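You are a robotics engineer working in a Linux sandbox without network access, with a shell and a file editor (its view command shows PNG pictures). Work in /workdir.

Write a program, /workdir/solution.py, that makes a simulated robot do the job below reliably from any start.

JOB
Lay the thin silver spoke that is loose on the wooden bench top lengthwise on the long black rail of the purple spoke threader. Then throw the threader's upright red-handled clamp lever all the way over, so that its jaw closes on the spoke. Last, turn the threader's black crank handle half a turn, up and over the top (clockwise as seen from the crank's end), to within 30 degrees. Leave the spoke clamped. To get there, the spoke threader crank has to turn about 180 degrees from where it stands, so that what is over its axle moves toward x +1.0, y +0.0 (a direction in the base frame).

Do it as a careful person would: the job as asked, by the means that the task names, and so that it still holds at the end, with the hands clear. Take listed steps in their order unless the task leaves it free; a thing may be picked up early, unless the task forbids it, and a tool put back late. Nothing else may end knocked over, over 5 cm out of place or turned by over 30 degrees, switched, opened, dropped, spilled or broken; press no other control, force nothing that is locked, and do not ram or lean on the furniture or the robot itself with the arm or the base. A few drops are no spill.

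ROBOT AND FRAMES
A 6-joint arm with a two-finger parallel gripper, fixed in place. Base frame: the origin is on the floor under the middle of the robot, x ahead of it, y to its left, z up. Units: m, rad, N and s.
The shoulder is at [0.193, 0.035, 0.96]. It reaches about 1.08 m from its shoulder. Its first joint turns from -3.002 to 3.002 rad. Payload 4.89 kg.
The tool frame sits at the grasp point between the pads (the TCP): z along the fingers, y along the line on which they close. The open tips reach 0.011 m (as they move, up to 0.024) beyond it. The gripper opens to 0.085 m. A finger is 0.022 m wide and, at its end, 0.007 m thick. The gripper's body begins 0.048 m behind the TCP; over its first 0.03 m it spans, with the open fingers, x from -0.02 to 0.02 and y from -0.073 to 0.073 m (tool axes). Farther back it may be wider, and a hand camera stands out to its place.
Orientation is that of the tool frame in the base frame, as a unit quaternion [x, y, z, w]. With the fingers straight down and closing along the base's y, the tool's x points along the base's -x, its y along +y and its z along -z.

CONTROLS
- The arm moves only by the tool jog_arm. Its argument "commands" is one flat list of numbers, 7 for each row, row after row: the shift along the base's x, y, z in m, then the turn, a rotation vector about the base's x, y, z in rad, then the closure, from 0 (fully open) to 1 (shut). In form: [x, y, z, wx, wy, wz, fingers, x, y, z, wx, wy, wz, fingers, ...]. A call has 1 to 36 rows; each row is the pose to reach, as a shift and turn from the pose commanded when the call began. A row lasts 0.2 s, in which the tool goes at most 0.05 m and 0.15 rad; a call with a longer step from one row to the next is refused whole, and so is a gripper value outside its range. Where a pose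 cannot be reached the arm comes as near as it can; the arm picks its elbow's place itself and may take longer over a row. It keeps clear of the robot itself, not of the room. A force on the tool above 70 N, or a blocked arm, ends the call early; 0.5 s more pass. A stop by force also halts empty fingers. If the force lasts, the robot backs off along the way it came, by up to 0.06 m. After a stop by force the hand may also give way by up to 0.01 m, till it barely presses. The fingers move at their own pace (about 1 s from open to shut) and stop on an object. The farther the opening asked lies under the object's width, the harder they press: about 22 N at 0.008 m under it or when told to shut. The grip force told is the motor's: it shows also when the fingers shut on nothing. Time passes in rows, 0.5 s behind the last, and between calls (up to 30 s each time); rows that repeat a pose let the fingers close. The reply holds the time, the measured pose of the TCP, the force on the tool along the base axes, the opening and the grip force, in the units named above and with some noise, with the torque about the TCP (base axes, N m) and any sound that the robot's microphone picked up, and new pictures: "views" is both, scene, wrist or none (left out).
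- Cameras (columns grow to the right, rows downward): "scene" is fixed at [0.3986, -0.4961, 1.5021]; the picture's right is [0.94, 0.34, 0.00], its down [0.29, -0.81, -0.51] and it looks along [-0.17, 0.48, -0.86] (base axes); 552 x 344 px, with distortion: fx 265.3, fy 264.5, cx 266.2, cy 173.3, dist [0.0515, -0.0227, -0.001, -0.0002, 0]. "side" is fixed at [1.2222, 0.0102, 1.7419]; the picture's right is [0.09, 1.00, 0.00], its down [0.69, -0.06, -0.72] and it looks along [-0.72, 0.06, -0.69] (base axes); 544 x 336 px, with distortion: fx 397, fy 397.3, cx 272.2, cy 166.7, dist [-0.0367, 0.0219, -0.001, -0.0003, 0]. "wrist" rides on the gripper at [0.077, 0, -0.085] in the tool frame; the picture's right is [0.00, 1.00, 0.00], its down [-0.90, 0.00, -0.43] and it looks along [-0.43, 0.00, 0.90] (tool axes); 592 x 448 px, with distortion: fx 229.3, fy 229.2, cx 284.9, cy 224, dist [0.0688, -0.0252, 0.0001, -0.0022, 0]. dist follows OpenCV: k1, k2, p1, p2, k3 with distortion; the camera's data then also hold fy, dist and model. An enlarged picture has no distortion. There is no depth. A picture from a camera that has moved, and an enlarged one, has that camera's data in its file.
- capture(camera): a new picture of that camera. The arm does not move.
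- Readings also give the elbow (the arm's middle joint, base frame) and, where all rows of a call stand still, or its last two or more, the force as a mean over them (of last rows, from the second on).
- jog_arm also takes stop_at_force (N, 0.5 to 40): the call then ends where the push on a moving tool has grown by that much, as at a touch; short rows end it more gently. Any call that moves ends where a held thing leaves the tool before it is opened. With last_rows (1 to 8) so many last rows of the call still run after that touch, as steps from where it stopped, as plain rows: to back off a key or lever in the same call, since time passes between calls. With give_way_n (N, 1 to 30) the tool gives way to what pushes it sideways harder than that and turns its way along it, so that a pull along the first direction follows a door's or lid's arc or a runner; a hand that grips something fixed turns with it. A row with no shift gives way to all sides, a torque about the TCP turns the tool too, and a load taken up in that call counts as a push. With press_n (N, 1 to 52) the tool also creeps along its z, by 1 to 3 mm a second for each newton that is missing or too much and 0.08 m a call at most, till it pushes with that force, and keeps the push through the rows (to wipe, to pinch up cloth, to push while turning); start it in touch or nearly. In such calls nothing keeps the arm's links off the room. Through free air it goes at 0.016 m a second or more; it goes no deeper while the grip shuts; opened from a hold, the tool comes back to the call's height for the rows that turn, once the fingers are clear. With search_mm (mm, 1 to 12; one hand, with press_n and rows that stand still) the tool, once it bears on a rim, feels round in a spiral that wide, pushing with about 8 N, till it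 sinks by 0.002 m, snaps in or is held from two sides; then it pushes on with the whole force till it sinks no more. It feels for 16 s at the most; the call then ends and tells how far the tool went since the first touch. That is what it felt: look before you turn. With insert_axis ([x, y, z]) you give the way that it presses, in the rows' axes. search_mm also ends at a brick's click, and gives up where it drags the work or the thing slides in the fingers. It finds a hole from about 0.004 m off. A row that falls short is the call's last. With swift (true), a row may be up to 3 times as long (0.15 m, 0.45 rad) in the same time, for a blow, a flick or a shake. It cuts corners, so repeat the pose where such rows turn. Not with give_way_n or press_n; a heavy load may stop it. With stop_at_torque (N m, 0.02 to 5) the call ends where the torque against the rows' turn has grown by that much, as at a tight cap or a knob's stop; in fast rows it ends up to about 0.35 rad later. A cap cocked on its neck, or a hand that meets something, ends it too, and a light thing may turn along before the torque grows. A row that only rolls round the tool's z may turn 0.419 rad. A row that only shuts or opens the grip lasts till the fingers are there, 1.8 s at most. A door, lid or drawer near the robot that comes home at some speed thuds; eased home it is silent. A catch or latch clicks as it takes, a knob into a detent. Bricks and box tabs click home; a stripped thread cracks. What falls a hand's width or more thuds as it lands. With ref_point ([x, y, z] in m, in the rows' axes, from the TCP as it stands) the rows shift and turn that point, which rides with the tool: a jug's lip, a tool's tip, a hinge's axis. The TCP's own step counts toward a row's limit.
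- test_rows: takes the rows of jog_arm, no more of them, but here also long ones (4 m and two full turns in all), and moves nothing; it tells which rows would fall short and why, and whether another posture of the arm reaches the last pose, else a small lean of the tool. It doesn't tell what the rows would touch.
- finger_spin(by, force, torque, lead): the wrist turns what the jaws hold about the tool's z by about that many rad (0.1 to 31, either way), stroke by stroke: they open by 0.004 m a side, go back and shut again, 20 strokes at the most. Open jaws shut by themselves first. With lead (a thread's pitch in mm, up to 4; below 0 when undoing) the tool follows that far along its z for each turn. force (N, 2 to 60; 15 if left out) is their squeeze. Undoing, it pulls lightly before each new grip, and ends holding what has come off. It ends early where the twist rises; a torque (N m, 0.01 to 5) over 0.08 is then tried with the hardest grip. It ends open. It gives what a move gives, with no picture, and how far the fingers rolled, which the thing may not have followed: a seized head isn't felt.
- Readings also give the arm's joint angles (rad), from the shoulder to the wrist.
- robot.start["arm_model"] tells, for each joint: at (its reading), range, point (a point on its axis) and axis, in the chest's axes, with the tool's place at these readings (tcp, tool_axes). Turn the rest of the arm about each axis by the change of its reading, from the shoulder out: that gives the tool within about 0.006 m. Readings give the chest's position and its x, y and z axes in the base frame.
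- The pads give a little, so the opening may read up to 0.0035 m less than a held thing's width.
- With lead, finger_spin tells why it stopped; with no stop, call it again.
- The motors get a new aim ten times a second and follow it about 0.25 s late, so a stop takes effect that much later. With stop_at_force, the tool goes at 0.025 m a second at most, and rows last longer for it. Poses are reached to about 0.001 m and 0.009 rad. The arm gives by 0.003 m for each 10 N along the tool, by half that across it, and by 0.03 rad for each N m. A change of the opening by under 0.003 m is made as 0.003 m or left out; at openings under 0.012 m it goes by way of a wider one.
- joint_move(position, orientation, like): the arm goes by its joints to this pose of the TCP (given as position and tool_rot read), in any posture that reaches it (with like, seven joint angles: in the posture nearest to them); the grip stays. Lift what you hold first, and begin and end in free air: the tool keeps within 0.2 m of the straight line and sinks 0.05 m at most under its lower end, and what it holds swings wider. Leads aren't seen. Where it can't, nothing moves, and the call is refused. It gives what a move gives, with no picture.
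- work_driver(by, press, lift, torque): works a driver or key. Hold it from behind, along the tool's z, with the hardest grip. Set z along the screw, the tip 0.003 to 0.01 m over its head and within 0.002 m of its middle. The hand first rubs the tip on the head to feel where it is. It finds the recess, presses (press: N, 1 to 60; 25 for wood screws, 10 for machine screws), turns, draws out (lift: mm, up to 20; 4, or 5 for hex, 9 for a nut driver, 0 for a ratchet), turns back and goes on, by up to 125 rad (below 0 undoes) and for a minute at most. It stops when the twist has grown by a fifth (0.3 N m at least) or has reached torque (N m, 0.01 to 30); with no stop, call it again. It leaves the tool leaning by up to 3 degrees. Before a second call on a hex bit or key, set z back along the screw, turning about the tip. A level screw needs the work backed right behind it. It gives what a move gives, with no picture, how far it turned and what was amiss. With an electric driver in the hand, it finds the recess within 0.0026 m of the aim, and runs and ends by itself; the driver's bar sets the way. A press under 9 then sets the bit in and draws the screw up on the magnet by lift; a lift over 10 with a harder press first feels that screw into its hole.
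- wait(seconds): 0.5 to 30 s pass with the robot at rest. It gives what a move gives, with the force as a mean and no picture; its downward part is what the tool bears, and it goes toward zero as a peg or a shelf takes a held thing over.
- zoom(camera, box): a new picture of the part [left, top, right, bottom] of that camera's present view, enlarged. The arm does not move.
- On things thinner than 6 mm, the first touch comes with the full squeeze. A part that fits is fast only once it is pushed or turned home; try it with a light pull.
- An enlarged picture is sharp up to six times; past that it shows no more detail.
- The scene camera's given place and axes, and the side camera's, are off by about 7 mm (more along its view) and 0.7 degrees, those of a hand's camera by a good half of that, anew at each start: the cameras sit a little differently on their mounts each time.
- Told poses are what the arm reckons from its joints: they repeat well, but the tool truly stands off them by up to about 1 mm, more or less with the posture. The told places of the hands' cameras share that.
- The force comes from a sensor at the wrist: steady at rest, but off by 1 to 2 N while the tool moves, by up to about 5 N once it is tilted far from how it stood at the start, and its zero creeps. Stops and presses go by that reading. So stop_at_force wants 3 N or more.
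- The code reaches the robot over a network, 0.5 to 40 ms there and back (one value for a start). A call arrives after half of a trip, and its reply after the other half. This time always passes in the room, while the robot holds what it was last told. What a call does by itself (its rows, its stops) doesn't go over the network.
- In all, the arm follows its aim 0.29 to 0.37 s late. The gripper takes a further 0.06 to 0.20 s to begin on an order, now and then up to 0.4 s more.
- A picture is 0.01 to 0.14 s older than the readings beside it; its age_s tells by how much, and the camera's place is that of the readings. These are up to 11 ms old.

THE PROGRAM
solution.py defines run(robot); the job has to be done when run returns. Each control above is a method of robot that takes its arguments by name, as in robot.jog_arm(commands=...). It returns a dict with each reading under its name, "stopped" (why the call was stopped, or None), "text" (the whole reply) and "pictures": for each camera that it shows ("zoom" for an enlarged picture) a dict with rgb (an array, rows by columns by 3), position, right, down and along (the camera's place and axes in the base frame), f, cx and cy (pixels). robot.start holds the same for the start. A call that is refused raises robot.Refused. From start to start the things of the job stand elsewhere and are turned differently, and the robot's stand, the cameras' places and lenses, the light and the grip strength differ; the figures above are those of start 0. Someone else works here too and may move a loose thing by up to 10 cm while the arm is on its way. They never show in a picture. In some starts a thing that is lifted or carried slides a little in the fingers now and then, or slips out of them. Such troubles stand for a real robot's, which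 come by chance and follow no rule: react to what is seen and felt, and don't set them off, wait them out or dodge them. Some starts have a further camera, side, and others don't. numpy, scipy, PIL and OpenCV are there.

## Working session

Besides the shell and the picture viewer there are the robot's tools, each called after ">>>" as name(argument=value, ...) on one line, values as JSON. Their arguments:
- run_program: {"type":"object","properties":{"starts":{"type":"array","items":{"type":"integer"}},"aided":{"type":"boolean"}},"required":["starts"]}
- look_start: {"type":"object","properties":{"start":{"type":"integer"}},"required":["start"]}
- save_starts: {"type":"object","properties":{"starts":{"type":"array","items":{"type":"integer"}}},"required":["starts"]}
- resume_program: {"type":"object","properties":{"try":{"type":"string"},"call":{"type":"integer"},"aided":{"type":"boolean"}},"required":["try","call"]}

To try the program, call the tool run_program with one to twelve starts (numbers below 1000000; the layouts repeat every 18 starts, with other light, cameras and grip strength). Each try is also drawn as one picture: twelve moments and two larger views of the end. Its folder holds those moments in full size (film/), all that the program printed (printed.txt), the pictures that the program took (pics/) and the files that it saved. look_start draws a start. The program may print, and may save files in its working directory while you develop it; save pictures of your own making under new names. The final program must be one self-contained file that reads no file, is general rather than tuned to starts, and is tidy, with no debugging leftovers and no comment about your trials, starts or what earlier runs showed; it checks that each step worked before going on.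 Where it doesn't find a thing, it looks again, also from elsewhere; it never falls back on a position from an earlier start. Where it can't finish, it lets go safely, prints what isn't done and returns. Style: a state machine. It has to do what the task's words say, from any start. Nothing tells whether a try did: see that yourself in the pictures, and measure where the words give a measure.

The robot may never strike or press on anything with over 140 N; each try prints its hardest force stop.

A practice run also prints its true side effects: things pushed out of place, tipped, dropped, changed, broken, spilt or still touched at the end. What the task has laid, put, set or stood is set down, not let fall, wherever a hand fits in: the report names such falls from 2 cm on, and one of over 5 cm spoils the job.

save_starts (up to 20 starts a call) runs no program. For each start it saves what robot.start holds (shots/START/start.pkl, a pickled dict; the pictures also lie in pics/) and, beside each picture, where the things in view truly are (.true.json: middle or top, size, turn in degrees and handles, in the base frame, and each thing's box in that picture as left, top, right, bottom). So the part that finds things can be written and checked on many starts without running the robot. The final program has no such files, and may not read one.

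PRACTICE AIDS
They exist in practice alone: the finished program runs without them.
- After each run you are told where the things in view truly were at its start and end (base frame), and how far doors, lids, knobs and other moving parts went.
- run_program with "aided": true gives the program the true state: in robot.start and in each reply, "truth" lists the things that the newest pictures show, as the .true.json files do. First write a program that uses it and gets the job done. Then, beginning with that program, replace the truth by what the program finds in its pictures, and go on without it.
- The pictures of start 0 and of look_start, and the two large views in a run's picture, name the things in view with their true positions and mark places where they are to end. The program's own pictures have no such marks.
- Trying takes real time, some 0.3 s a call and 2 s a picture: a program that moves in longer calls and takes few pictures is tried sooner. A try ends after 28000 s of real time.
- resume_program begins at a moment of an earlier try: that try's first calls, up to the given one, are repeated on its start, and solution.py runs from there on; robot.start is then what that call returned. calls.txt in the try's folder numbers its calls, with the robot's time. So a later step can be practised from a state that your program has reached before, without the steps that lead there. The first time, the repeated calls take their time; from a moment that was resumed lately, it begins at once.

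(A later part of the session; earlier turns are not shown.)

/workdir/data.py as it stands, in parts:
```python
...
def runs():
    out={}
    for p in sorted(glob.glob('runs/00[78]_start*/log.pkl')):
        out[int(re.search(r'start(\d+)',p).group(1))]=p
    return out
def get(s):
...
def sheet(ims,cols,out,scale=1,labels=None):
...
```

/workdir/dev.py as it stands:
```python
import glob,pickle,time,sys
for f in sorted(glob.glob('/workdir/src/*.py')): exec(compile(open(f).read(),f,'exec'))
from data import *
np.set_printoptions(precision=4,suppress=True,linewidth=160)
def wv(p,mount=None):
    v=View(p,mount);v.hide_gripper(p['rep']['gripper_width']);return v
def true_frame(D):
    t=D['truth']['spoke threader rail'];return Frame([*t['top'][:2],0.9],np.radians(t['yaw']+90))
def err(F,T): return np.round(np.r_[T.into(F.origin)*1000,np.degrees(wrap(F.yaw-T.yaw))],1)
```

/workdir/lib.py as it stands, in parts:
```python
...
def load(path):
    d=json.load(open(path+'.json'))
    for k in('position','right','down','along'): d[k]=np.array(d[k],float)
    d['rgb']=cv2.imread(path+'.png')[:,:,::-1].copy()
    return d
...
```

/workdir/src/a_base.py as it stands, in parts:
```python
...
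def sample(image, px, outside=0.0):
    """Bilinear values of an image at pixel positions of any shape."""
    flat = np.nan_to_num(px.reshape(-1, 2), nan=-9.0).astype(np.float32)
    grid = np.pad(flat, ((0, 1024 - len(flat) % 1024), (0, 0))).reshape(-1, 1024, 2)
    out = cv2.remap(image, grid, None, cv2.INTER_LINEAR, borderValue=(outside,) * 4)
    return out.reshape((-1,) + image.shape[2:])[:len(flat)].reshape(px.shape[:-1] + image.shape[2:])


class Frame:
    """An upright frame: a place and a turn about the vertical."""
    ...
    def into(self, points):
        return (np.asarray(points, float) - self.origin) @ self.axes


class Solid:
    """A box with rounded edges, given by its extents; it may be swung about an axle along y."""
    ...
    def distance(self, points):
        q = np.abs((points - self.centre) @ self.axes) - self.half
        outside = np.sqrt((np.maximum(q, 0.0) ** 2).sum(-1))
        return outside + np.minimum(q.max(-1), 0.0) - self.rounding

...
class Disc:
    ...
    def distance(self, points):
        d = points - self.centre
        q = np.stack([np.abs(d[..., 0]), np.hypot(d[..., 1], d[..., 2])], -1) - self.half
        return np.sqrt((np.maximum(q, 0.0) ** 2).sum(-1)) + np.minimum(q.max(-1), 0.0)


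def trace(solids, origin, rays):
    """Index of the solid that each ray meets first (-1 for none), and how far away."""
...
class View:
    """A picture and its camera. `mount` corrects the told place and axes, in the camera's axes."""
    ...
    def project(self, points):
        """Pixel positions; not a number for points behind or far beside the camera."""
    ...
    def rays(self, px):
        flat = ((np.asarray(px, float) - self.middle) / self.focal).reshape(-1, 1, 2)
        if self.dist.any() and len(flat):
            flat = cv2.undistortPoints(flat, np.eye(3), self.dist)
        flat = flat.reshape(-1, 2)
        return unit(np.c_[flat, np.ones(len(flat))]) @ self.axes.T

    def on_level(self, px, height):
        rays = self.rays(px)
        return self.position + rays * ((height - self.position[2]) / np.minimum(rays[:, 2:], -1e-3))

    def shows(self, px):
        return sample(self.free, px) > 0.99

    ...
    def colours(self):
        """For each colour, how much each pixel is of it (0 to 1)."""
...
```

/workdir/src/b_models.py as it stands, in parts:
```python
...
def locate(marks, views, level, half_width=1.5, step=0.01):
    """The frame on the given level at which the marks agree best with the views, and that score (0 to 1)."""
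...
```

View /workdir/v/a.png

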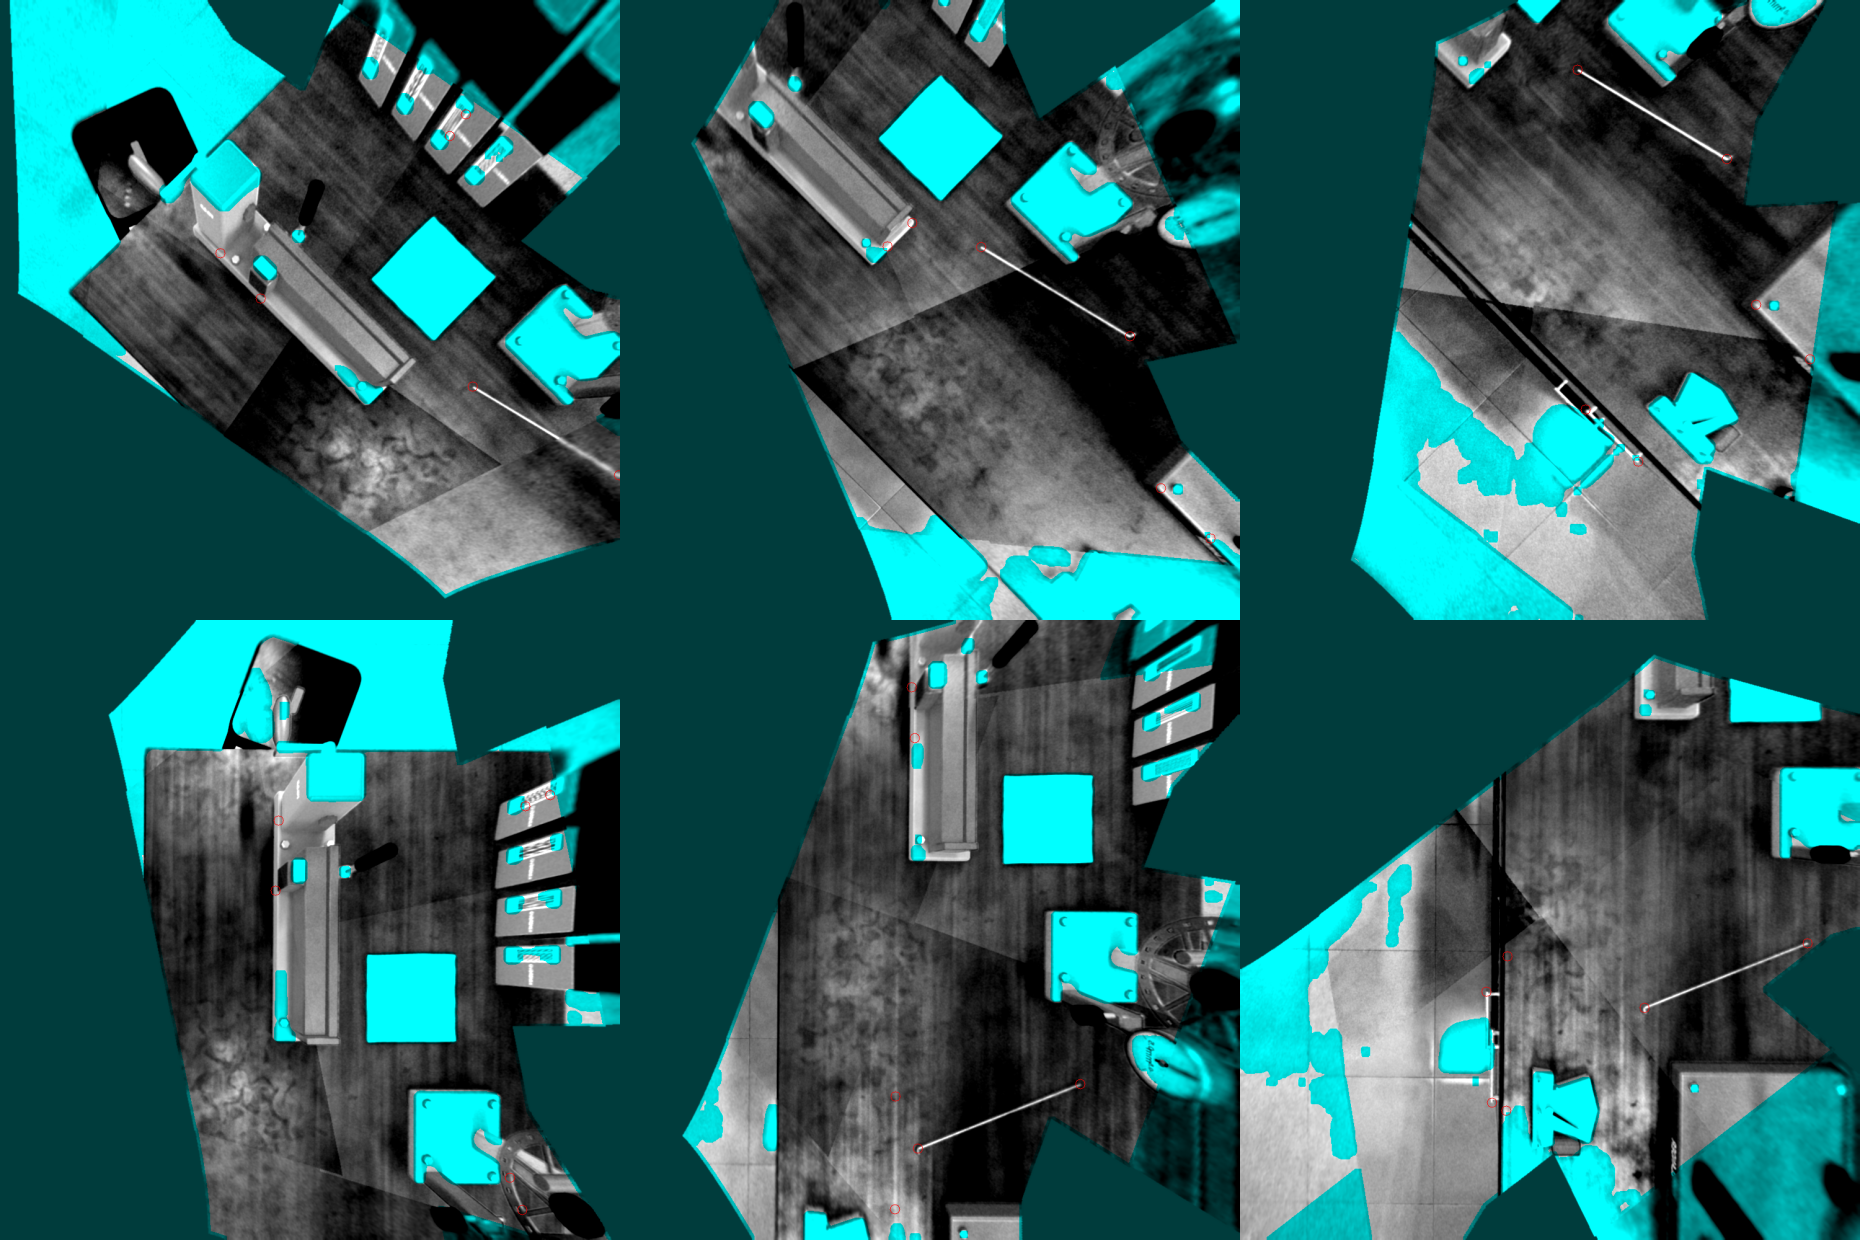

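```bash
cd /workdir && python t5.py | cut -c1-170
```

```text
18 S0 0.3 0.5  | 0.108 x | 0.058 x | 0.047 x
18 S32 0.2 0.5  | 0.283 OK [ 139. -142.] [3. 1.] [1 1] [0.05 0.29] | 0.142 x | 0.075 x
18 S64 0.2 0.4  | 0.285 OK [ 142. -141.] [5. 3.] [1 1] [0.02 0.36] | 0.120 x | 0.088 x
21 S0 0.2 0.4  | 0.108 OK [-47. 138.] [-3. -3.] [0 1] [0.02 0.13] | 0.080 x | 0.059 x
21 S32 0.2 0.3  | 0.282 OK [-138.  141.] [-1. -2.] [1 1] [0.7  0.09] | 0.281 OK [-138.  140.] [-1. -2.] [1 1] [0.74 0.09] | 0.061 x
21 S64 0.2 0.3  | 0.341 x | 0.329 x | 0.283 OK [-139.  141.] [-0. -1.] [1 1] [0.39 0.03]
22 S0 0.2 0.4  | 0.107 x | 0.050 x | 0.043 x
22 S32 0.2 0.3  | 0.229 OK [-138.   88.] [-1. -2.] [1 0] [0.45 0.22] | 0.119 x | 0.066 x
22 S64 0.2 0.4  | 0.283 OK [-139.  141.] [ 0. -0.] [1 1] [0.44 0.16] | 0.157 x | 0.155 x
23 S0 0.2 0.4  | 0.120 x | 0.056 x | 0.055 x
23 S32 0.2 0.4  | 0.282 OK [ 139. -140.] [2. 2.] [1 1] [0.05 0.43] | 0.108 x | 0.067 x
23 S64 0.2 0.5  | 0.281 OK [ 140. -139.] [3. 1.] [1 1] [0.06 0.69] | 0.115 x | 0.104 x
24 S0 0.2 0.5  | 0.282 OK [ 145. -134.] [0. 4.] [1 1] [0.03 0.19] | 0.105 x | 0.057 x
24 S32 0.2 0.7  | 0.284 OK [ 143. -139.] [-2.  3.] [1 1] [0.03 0.32] | 0.107 x | 0.089 x
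24 S64 0.2 0.5  | 0.283 OK [ 142. -139.] [-3.  1.] [1 1] [0.02 0.4 ] | 0.231 x | 0.136 x
25 S0 0.2 0.3  | 0.123 OK [ -20. -140.] [2. 3.] [0 1] [0.09 0.57] | 0.119 x | 0.081 x
25 S32 0.2 0.3  | 0.275 OK [ 135. -137.] [0. 2.] [0 1] [0.07 0.46] | 0.110 x | 0.081 x
25 S64 0.2 0.3  | 0.237 OK [  98. -136.] [-1.  1.] [0 1] [0.11 0.4 ] | 0.101 x | 0.082 x
26 S0 0.2 0.4  | 0.286 OK [ 141. -142.] [2. 5.] [1 1] [0.02 0.67] | 0.101 x | 0.080 x
26 S32 0.2 0.4  | 0.277 OK [ 139. -143.] [1. 4.] [1 1] [0.09 0.13] | 0.112 x | 0.069 x
26 S64 0.2 0.3  | 0.104 x | 0.088 x | 0.081 OK [135.  57.] [-1. -0.] [1 0] [0.02 0.02]
27 S0 0.2 0.6  | 0.170 OK [ 95. -73.] [-0.  1.] [0 0] [0.12 0.14] | 0.070 x | 0.062 x
27 S32 0.2 0.8  | 0.284 OK [ 145. -136.] [-0.  2.] [1 1] [0.05 0.47] | 0.153 x | 0.101 x
27 S64 0.2 0.7  | 0.284 OK [ 143. -139.] [-1.  1.] [1 1] [0.05 0.29] | 0.150 x | 0.093 x
28 S0 0.3 0.5  | 0.152 x | 0.131 x | 0.086 x
28 S32 0.2 0.4  | 0.285 OK [ 141. -141.] [0. 0.] [1 0] [0.1  0.37] | 0.186 x | 0.071 x
28 S64 0.2 0.3  | 0.284 OK [ 142. -139.] [0. 0.] [1 1] [0.11 0.66] | 0.135 x | 0.056 x
29 S0 0.2 0.5  | 0.278 OK [-134.  141.] [-2. -1.] [0 1] [0.12 0.04] | 0.074 x | 0.047 x
29 S32 0.2 0.3  | 0.282 OK [-140.  140.] [-1. -1.] [1 1] [0.53 0.06] | 0.096 x | 0.058 x
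29 S64 0.2 0.4  | 0.284 OK [-140.  141.] [ 0. -0.] [1 1] [0.33 0.05] | 0.098 x | 0.054 x
30 S0 0.2 0.4  | 0.093 x | 0.069 x | 0.060 x
30 S32 0.2 0.3  | 0.253 OK [ 112. -139.] [2. 1.] [0 1] [0.08 0.43] | 0.057 x | 0.040 x
30 S64 0.2 0.2  | 0.243 OK [ 102. -138.] [1. 1.] [0 1] [0.05 0.46] | 0.116 x | 0.115 x
31 S0 0.2 0.5  | 0.107 x | 0.076 x | 0.050 x
31 S32 0.2 0.4  | 0.285 OK [-140.  143.] [-1. -2.] [1 1] [0.53 0.12] | 0.101 x | 0.070 x
31 S64 0.2 0.4  | 0.285 OK [-140.  142.] [-1. -2.] [1 1] [0.54 0.16] | 0.090 x | 0.076 x
32 S0 0.2 0.5  | 0.094 x | 0.056 x | 0.053 x
32 S32 0.2 0.5  | 0.283 OK [ 142. -138.] [1. 3.] [1 1] [0.06 0.47] | 0.084 x | 0.062 x
32 S64 0.2 0.3  | 0.283 OK [ 142. -139.] [2. 3.] [1 1] [0.08 0.3 ] | 0.119 x | 0.097 x
33 S0 0.2 0.5  | 0.110 OK [140. -11.] [ 0. -3.] [1 1] [0.08 0.02] | 0.087 x | 0.070 x
33 S32 0.2 0.5  | 0.284 OK [ 140. -141.] [ 2. -2.] [1 1] [0.05 0.72] | 0.051 x | 0.048 x
33 S64 0.2 0.2  | 0.284 OK [ 139. -142.] [ 3. -0.] [1 1] [0.06 0.58] | 0.284 OK [ 139. -142.] [ 3. -0.] [1 1] [0.06 0.57] | 0.107 x
35 S0 0.2 0.4  | 0.127 x | 0.105 x | 0.074 OK [139.  53.] [0. 2.] [1 0] [0.01 0.05]
35 S32 0.2 0.4  | 0.282 OK [ 141. -139.] [-0.  3.] [1 1] [0.14 0.25] | 0.107 x | 0.055 x
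35 S64 0.2 0.3  | 0.283 OK [ 141. -139.] [-0.  2.] [1 1] [0.05 0.48] | 0.104 x | 0.097 x
```

```bash
cd /workdir
cat > t6.py <<'E'
from dev import *
FR=pickle.load(open('frames.pkl','rb'))
def overlay(v,items,scale=2):
    H,W=v.rgb.shape[:2];x,y=np.meshgrid(np.arange(0,W,1.),np.arange(0,H,1.));rays=v.rays(np.c_[x.ravel(),y.ravel()])
    im=cv2.resize(np.uint8(v.rgb),None,fx=scale,fy=scale,interpolation=cv2.INTER_CUBIC)
    for F,sol in items:
        met,_=trace(sol,F.into(v.position),rays@F.axes);met=cv2.resize(met.reshape(H,W).astype(np.float32),None,fx=scale,fy=scale,interpolation=0)
        e=(met!=np.roll(met,1,0))|(met!=np.roll(met,1,1));im[e]=(0,255,0)
    return im
if __name__=='__main__':
    ims=[]
    for s,k in((18,'side'),(18,'scene'),(28,'S32'),(28,'S64')):
        D=get(s);fr,m=FR[s]
        if k not in D: k='S0'
        v=View(D[k]) if k in('side','scene') else wv(D[k],m)
        ims.append(overlay(v,[(Frame(*fr[1]),GAUGE_SOLIDS),(Frame(*fr[2]),STAND_SOLIDS)],1.6))
    sheet(ims,2,'v/a.png')
E
python t6.py; ls runs/006_start15 runs/006_start15/film
```

```text
runs/006_start15:
calls.txt
film
film.png
log.pkl
pics
printed.txt
solution.py

runs/006_start15/film:
00_0s.png
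01_4s.png
02_10s.png
03_16s.png
04_22s.png
05_28s.png
06_28s.png
07_33s.png
08_40s.png
09_46s.png
10_49s.png
11_53s.png
```

View /workdir/v/a.png

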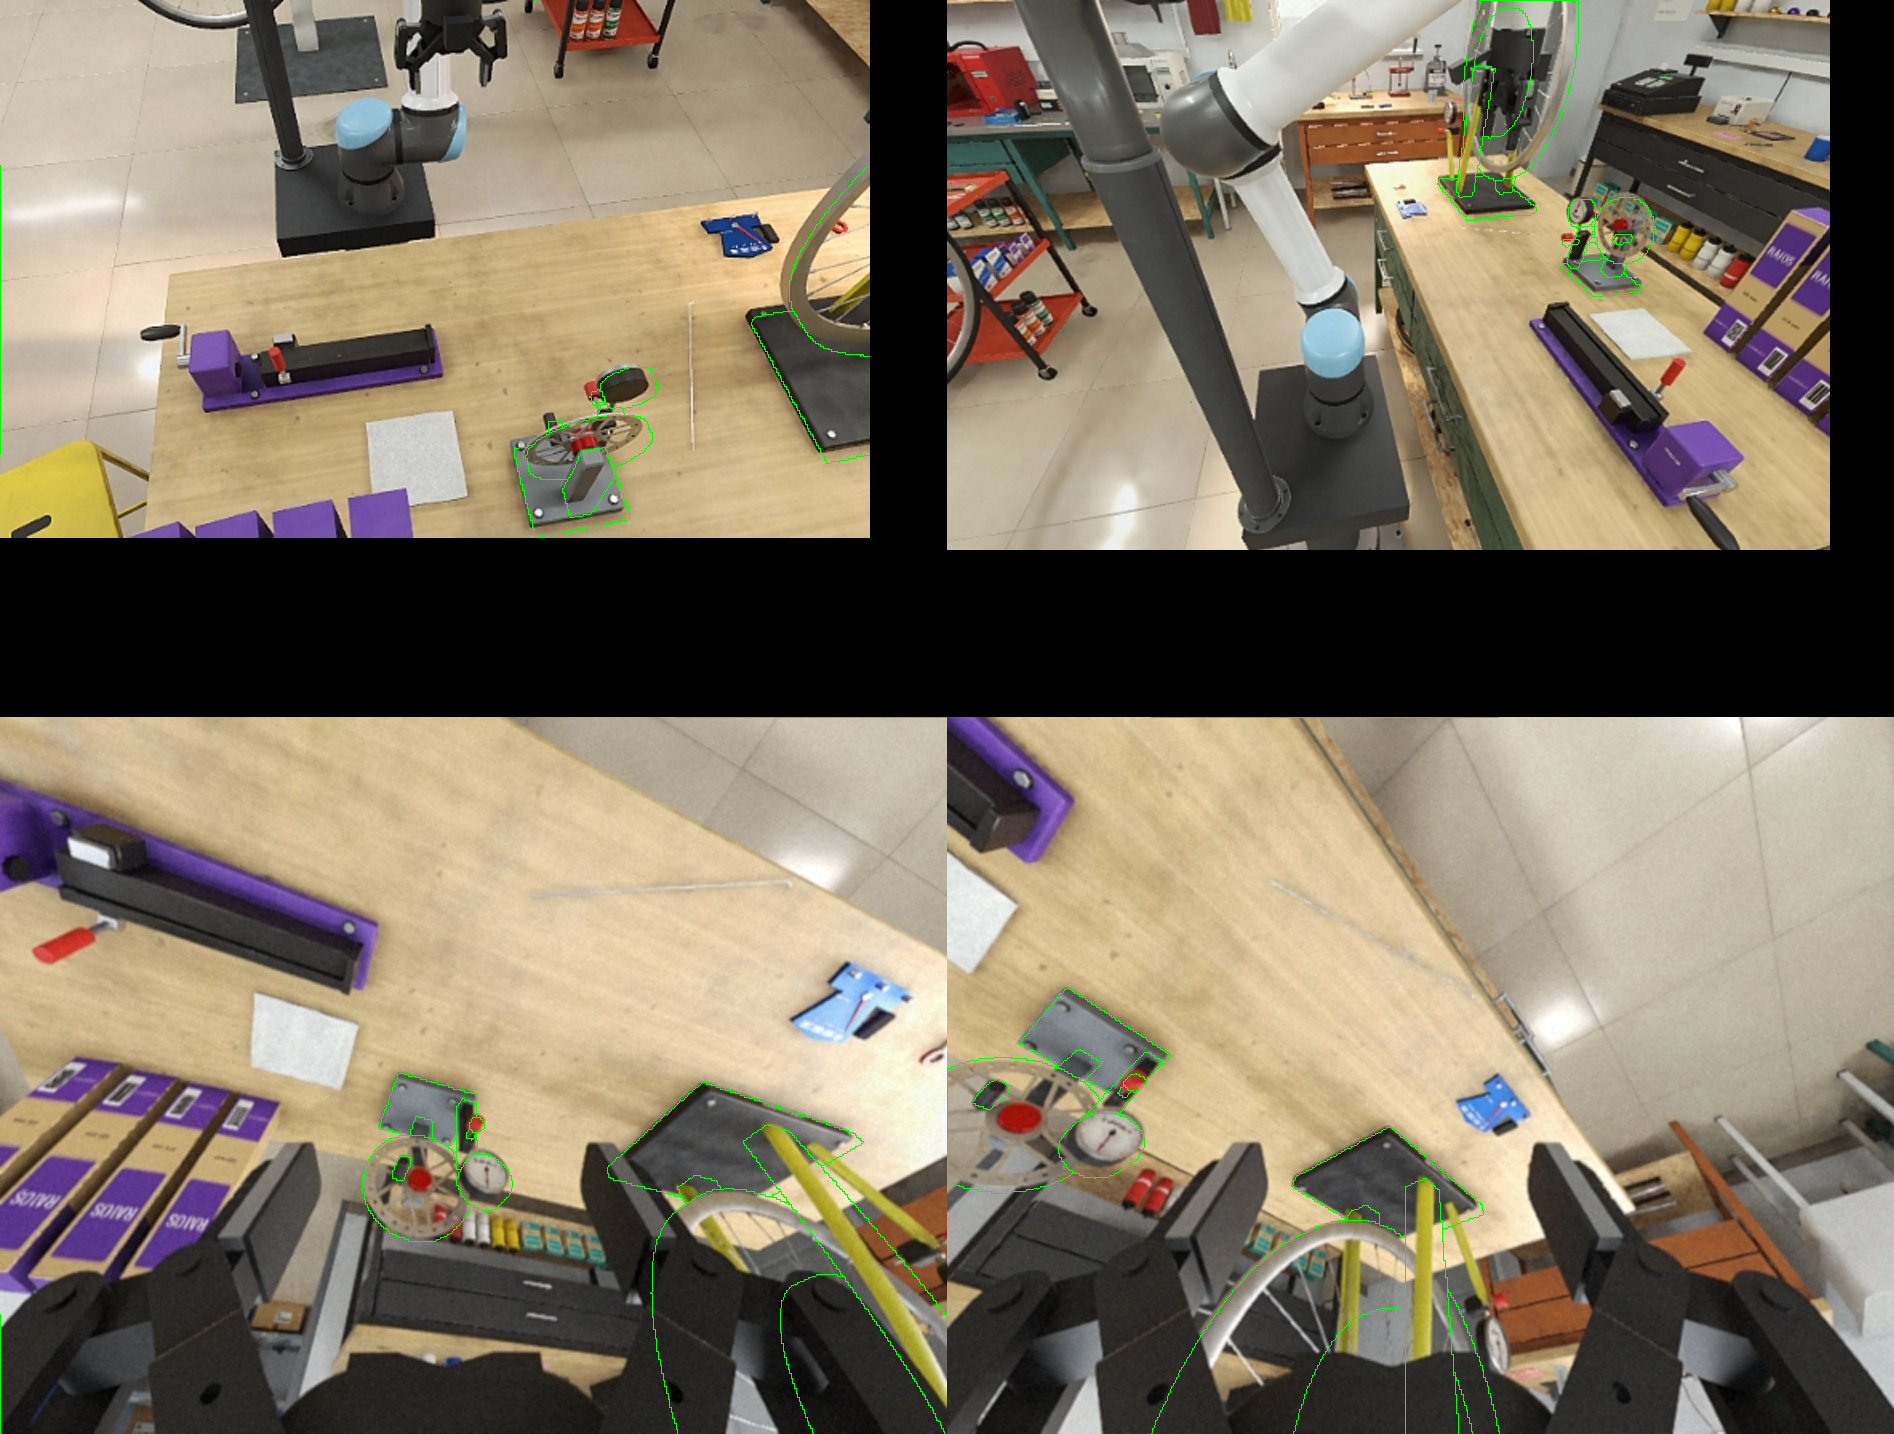

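```bash
cd /workdir && cat > t7.py <<'E'
from dev import *
from t6 import overlay
class TF:
    def __init__(s,p,q): s.origin=np.array(p);s.axes=Rotation.from_quat(q).as_matrix()
    def into(s,x): return (x-s.origin)@s.axes
ims=[]
import glob
log=pickle.load(open('runs/003_start3/log.pkl','rb'))
sol=[Solid(None,(-.02,.02),(-.073,.073),(-.078,-.048)),Solid(None,(-.045,.045),(-.045,.045),(-.16,-.078),0.02),Solid(None,(.04,.1),(-.025,.025),(-.125,-.08))]
import types
def tr(solids,origin,rays):
    reach=np.zeros(len(rays));met=np.full(len(rays),-1);live=np.arange(len(rays))
    while len(live):
        p=origin+rays[live]*reach[live,None];g=np.array([s.distance(p) for s in solids]);gap=g.min(0);hit=gap<=0
        met[live[hit]]=g.argmin(0)[hit];reach[live]+=np.where(hit,0,np.maximum(gap,.001));live=live[~hit&(reach[live]<2.5)]
    return met,reach
import t6;t6.trace=tr
for tag,r in log:
    for c in('scene','side'):
        if c in (r.get('pictures') or {}) and len(ims)<12:
            v=View(r['pictures'][c]);F=TF(r['position'],r['tool_rot'])
            px=v.project(F.origin+[0,0,.1])
            if not (30<px[0]<v.size[0]-30 and 30<px[1]<v.size[1]-30): continue
            im=overlay(v,[(F,sol)],3);im=np.pad(im,((230,230),(230,230),(0,0)));x,y=np.int32(px*3)+230
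            ims.append(im[y-230:y+230,x-230:x+230])
sheet(ims,4,'v/a.png')
E
python t7.py
```

```text
(no output)
```

View /workdir/v/a.png

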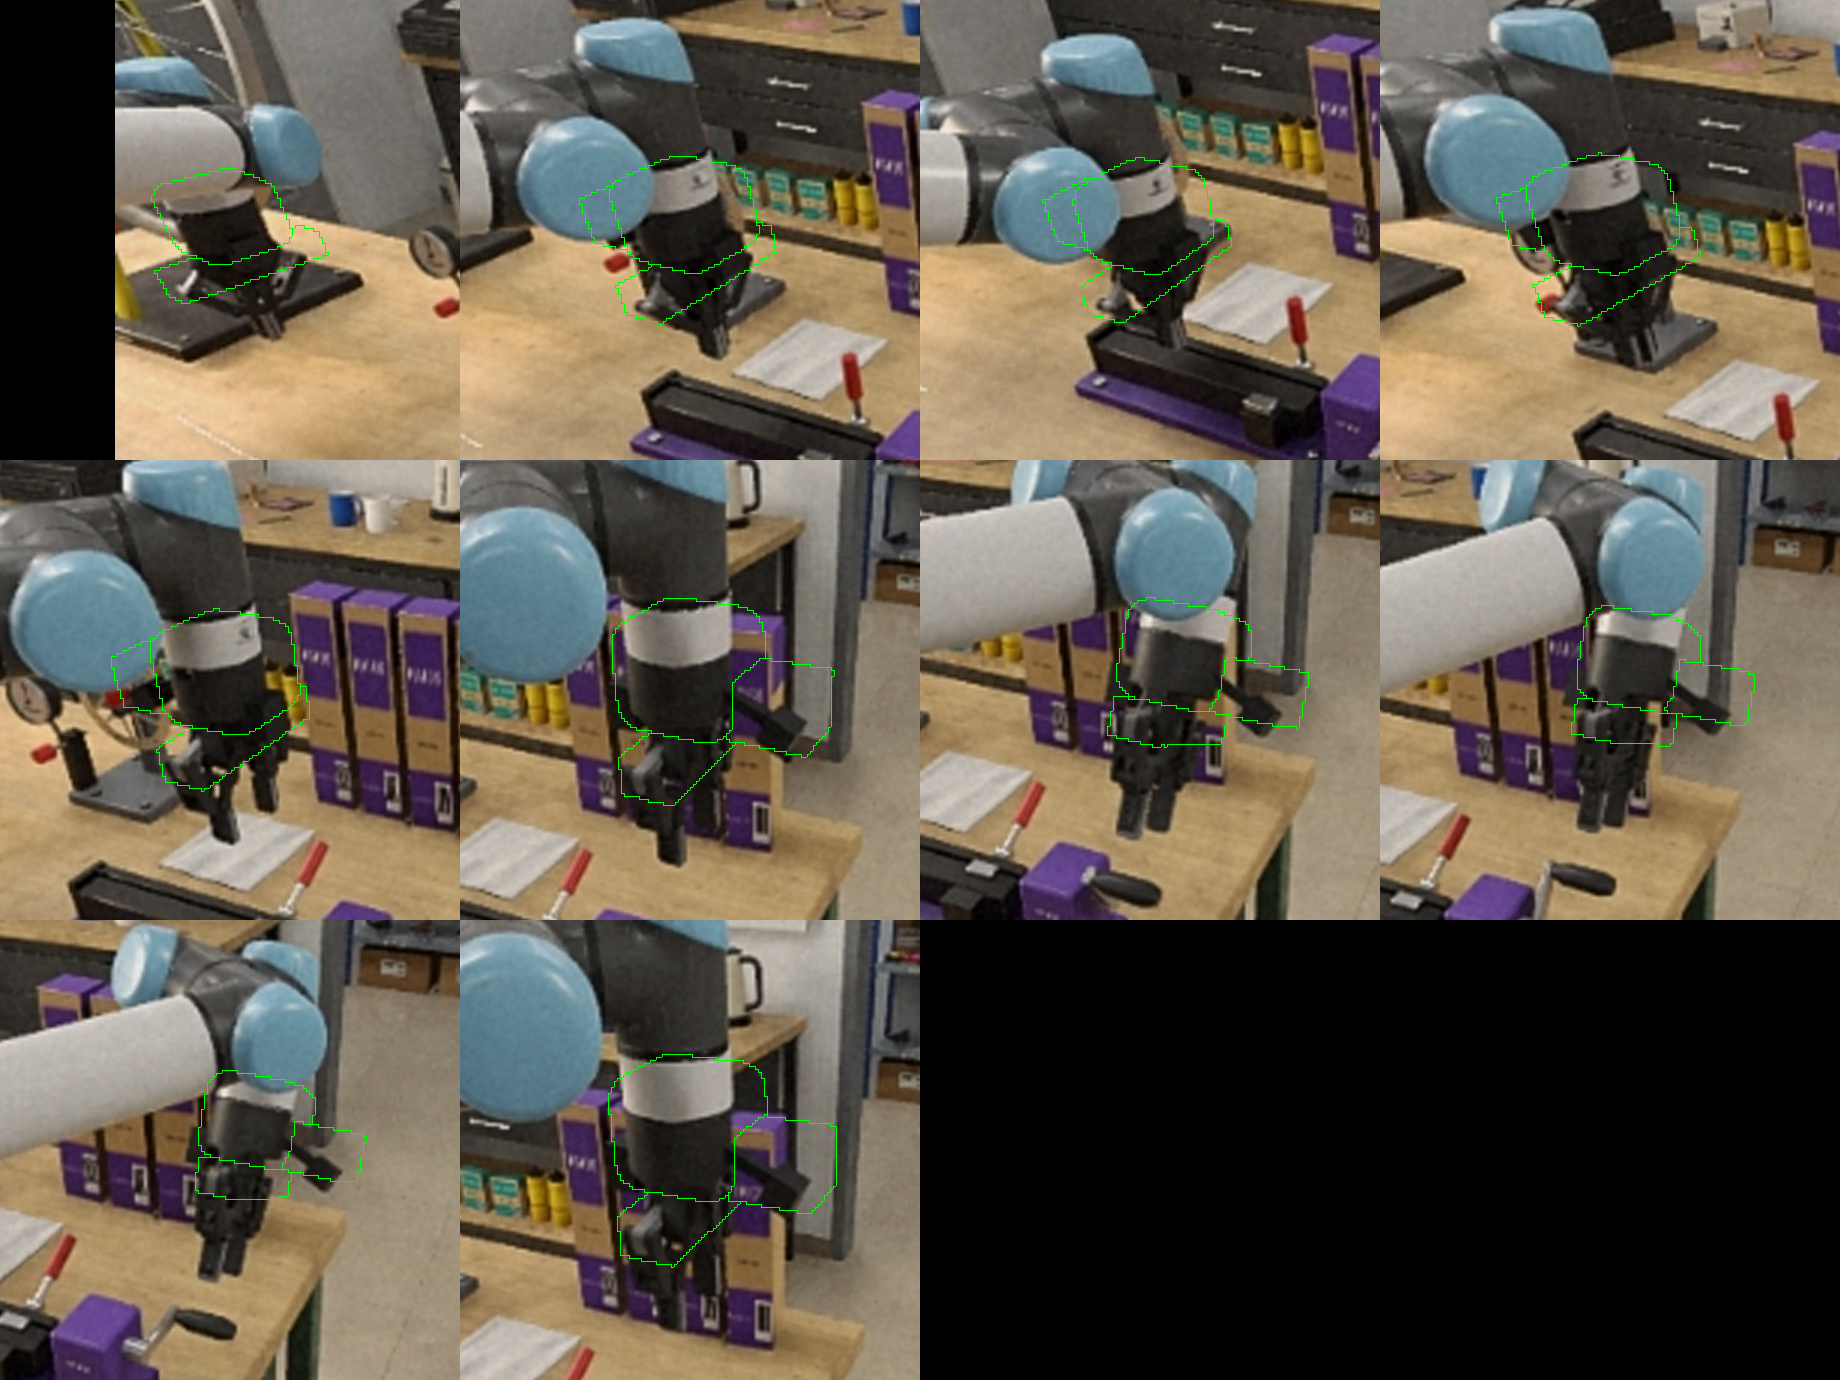

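```bash
cd /workdir && cat > t8.py <<'E'
from dev import *
n=0
for s,p in runs().items():
    log=pickle.load(open(p,'rb'))
    for i,(tag,r) in enumerate(log):
        t=r.get('text','')
        if 'reach' in t and n<6 and tag!='start':
            n+=1;print(s,tag,r['position'],r['joint angles'],[l for l in t.split('\n') if 'reach' in l][0][:500])
print({s:(np.round(pickle.load(open(p,'rb'))[0][1]['position'],2).tolist()) for s,p in runs().items()})
FR=pickle.load(open('frames.pkl','rb'))
for s in runs():
    D=get(s);fr,m=FR[s];o=[]
    for marks,f in zip((THREADER_MARKS,GAUGE_MARKS,STAND_MARKS),fr):
        vs=[wv(D[k],m) for k in('A','S0','S32','S64')]+[View(D['scene'])]
        if marks is THREADER_MARKS: vs=[View(D['scene']),wv(D['wrist'])]
        F,a=locate(marks,vs,f[0][2])
        for v in vs:
            H,W=v.free.shape;x,y=np.meshgrid(np.arange(W),np.arange(H));P=v.on_level(np.c_[x.ravel(),y.ravel()],f[0][2])
            v.free[(np.linalg.norm(P-f[0],axis=1)<0.28).reshape(H,W)]=0
        F2,b=locate(marks,vs,f[0][2]);o.append(f'{a:.2f}/{b:.2f} {np.round(F2.origin[:2],2)}')
    print(s,*o)
E
python t8.py
```

```text
18 S96 [0.261, 0.3241, 1.2997] [0.585, -0.4, 0.0, 1.553, 1.391, 1.464, -0.419] out of reach, approached as far as the arm can: row 2 (row 2: the arm would meet the robot's body; short by 0.022 m and 0.052 rad)
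21 S96 [0.2612, 0.3233, 1.3001] [0.579, -0.403, 0.0, 1.553, 1.389, 1.461, -0.428] out of reach, approached as far as the arm can: row 2 (row 2: the arm would meet the robot's body; short by 0.022 m and 0.052 rad)
22 S96 [0.2631, 0.3326, 1.2999] [0.6, -0.384, 0.0, 1.546, 1.405, 1.464, -0.417] out of reach, approached as far as the arm can: row 1 (row 1: the arm would meet the robot's body; short by 0.031 m and 0.087 rad)
23 S96 [0.2625, 0.3328, 1.3] [0.597, -0.387, 0.0, 1.55, 1.408, 1.457, -0.414] out of reach, approached as far as the arm can: row 1 (row 1: the arm would meet the robot's body; short by 0.031 m and 0.087 rad)
24 S96 [0.2616, 0.3235, 1.2996] [0.583, -0.405, 0.0, 1.56, 1.4, 1.466, -0.419] out of reach, approached as far as the arm can: row 2 (row 2: the arm would meet the robot's body; short by 0.023 m and 0.052 rad)
26 S96 [0.2602, 0.3253, 1.2998] [0.592, -0.396, 0.0, 1.55, 1.388, 1.468, -0.417] out of reach, approached as far as the arm can: row 7 (row 7: the arm would meet the robot's body; short by 0.032 m and 0.087 rad)
{18: [0.37, 0.12, 1.32], 21: [0.25, -0.41, 1.26], 22: [0.42, -0.11, 1.25], 23: [0.37, -0.12, 1.29], 24: [0.31, -0.36, 1.32], 25: [0.46, -0.32, 1.26], 26: [0.46, -0.03, 1.28], 27: [0.46, -0.17, 1.26], 28: [0.47, 0.09, 1.23], 29: [-0.01, -0.47, 1.23], 30: [0.36, -0.14, 1.3], 31: [0.32, -0.35, 1.23], 32: [0.34, -0.33, 1.31], 33: [0.42, 0.21, 1.25], 35: [0.33, -0.21, 1.28]}
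18 0.82/0.47 [1.23 0.32] 0.83/0.45 [-0.44  0.15] 0.66/0.42 [ 0.02 -0.13]
21 0.75/0.43 [-0.34  0.06] 0.73/0.41 [-0.53  0.03] 0.59/0.48 [-0.53 -0.44]
22 0.83/0.46 [1.18 0.26] 0.84/0.54 [0.69 0.75] 0.52/0.36 [1.24 0.63]
23 0.74/0.39 [ 1.23 -0.01] 0.73/0.46 [-0.56  0.07] 0.54/0.51 [ 0.03 -0.25]
24 0.79/0.53 [ 1.07 -0.17] 0.82/0.36 [0.65 0.69] 0.62/0.40 [1.24 0.51]
25 0.80/0.42 [ 0.43 -1.24] 0.86/0.35 [ 1.02 -1.24] 0.63/0.38 [0.09 0.11]
26 0.80/0.47 [ 1.04 -0.05] 0.68/0.37 [ 0.79 -0.44] 0.59/0.40 [ 0.48 -0.84]
27 0.76/0.46 [1.24 0.28] 0.78/0.45 [0.66 0.64] 0.66/0.34 [1.24 0.44]
28 0.86/0.46 [1.19 0.29] 0.87/0.47 [0.65 0.7 ] 0.63/0.37 [1.15 1.06]
29 0.83/0.45 [ 0.73 -0.47] 0.85/0.32 [ 0.48 -0.55] 0.57/0.47 [ 0.01 -0.19]
30 0.81/0.45 [1.2  0.41] 0.83/0.47 [-0.42  0.03] 0.61/0.44 [ 0.03 -0.17]
31 0.67/0.48 [ 1.2  -0.22] 0.80/0.38 [0.81 0.71] 0.58/0.38 [1.14 1.04]
32 0.76/0.37 [ 1.18 -0.35] 0.82/0.44 [0.74 0.67] 0.66/0.34 [ 0.65 -0.07]
33 0.83/0.50 [ 0.96 -0.19] 0.86/0.41 [0.65 0.73] 0.68/0.36 [1.05 1.07]
35 0.78/0.38 [ 1.24 -0.62] 0.83/0.36 [ 0.19 -0.37] 0.67/0.36 [0.78 0.28]
```

```bash
cd /workdir && cat > t9.py <<'E'
from dev import *
FR=pickle.load(open('frames.pkl','rb'))
xs=np.arange(-0.13,0.13,0.005);ys=np.arange(-0.04,0.041,0.01)
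acc={z:np.zeros((len(xs),len(ys))) for z in(0.05,0.1,0.15,0.2,0.25,0.3)};cnt={z:np.zeros((len(xs),len(ys))) for z in acc}
for s in runs():
    D=get(s);fr,m=FR[s];F=Frame(*fr[2]);T=Frame(*fr[0])
    if np.cos(F.yaw-T.yaw)<0: F=Frame(F.origin,F.yaw+np.pi)
    for v in [wv(D[k],m) for k in('A','S0','S32','S64')]+[View(D['scene'])]:
        for z in acc:
            P=np.stack(np.broadcast_arrays(xs[:,None],ys,z),-1);px=v.project(F.out(P));w=v.shows(px)
            acc[z]+=w*sample(v.colours['yellow'],px);cnt[z]+=w
for z in acc:
    a=acc[z]/np.maximum(cnt[z],1)
    for sl in(xs<0,xs>0):
        b=a*sl[:,None];i,j=np.unravel_index(b.argmax(),b.shape);print(z,round(xs[i],3),round(ys[j],3),round(b.max(),2),cnt[z][i,j],end=' | ')
    print()
E
python t9.py
```

```text
0.05 -0.11 -0.02 0.86 35.0 | 0.05 0.075 -0.04 0.61 29.0 | 
0.1 -0.105 -0.02 0.87 33.0 | 0.1 0.1 0.0 0.67 28.0 | 
0.15 -0.105 -0.03 0.86 26.0 | 0.15 0.09 0.0 0.71 27.0 | 
0.2 -0.1 -0.02 0.89 24.0 | 0.2 0.06 -0.03 0.63 13.0 | 
0.25 -0.095 -0.03 0.75 9.0 | 0.25 0.05 -0.04 0.48 10.0 | 
0.3 -0.095 -0.03 0.68 8.0 | 0.3 0.055 -0.02 0.58 8.0 | 
```

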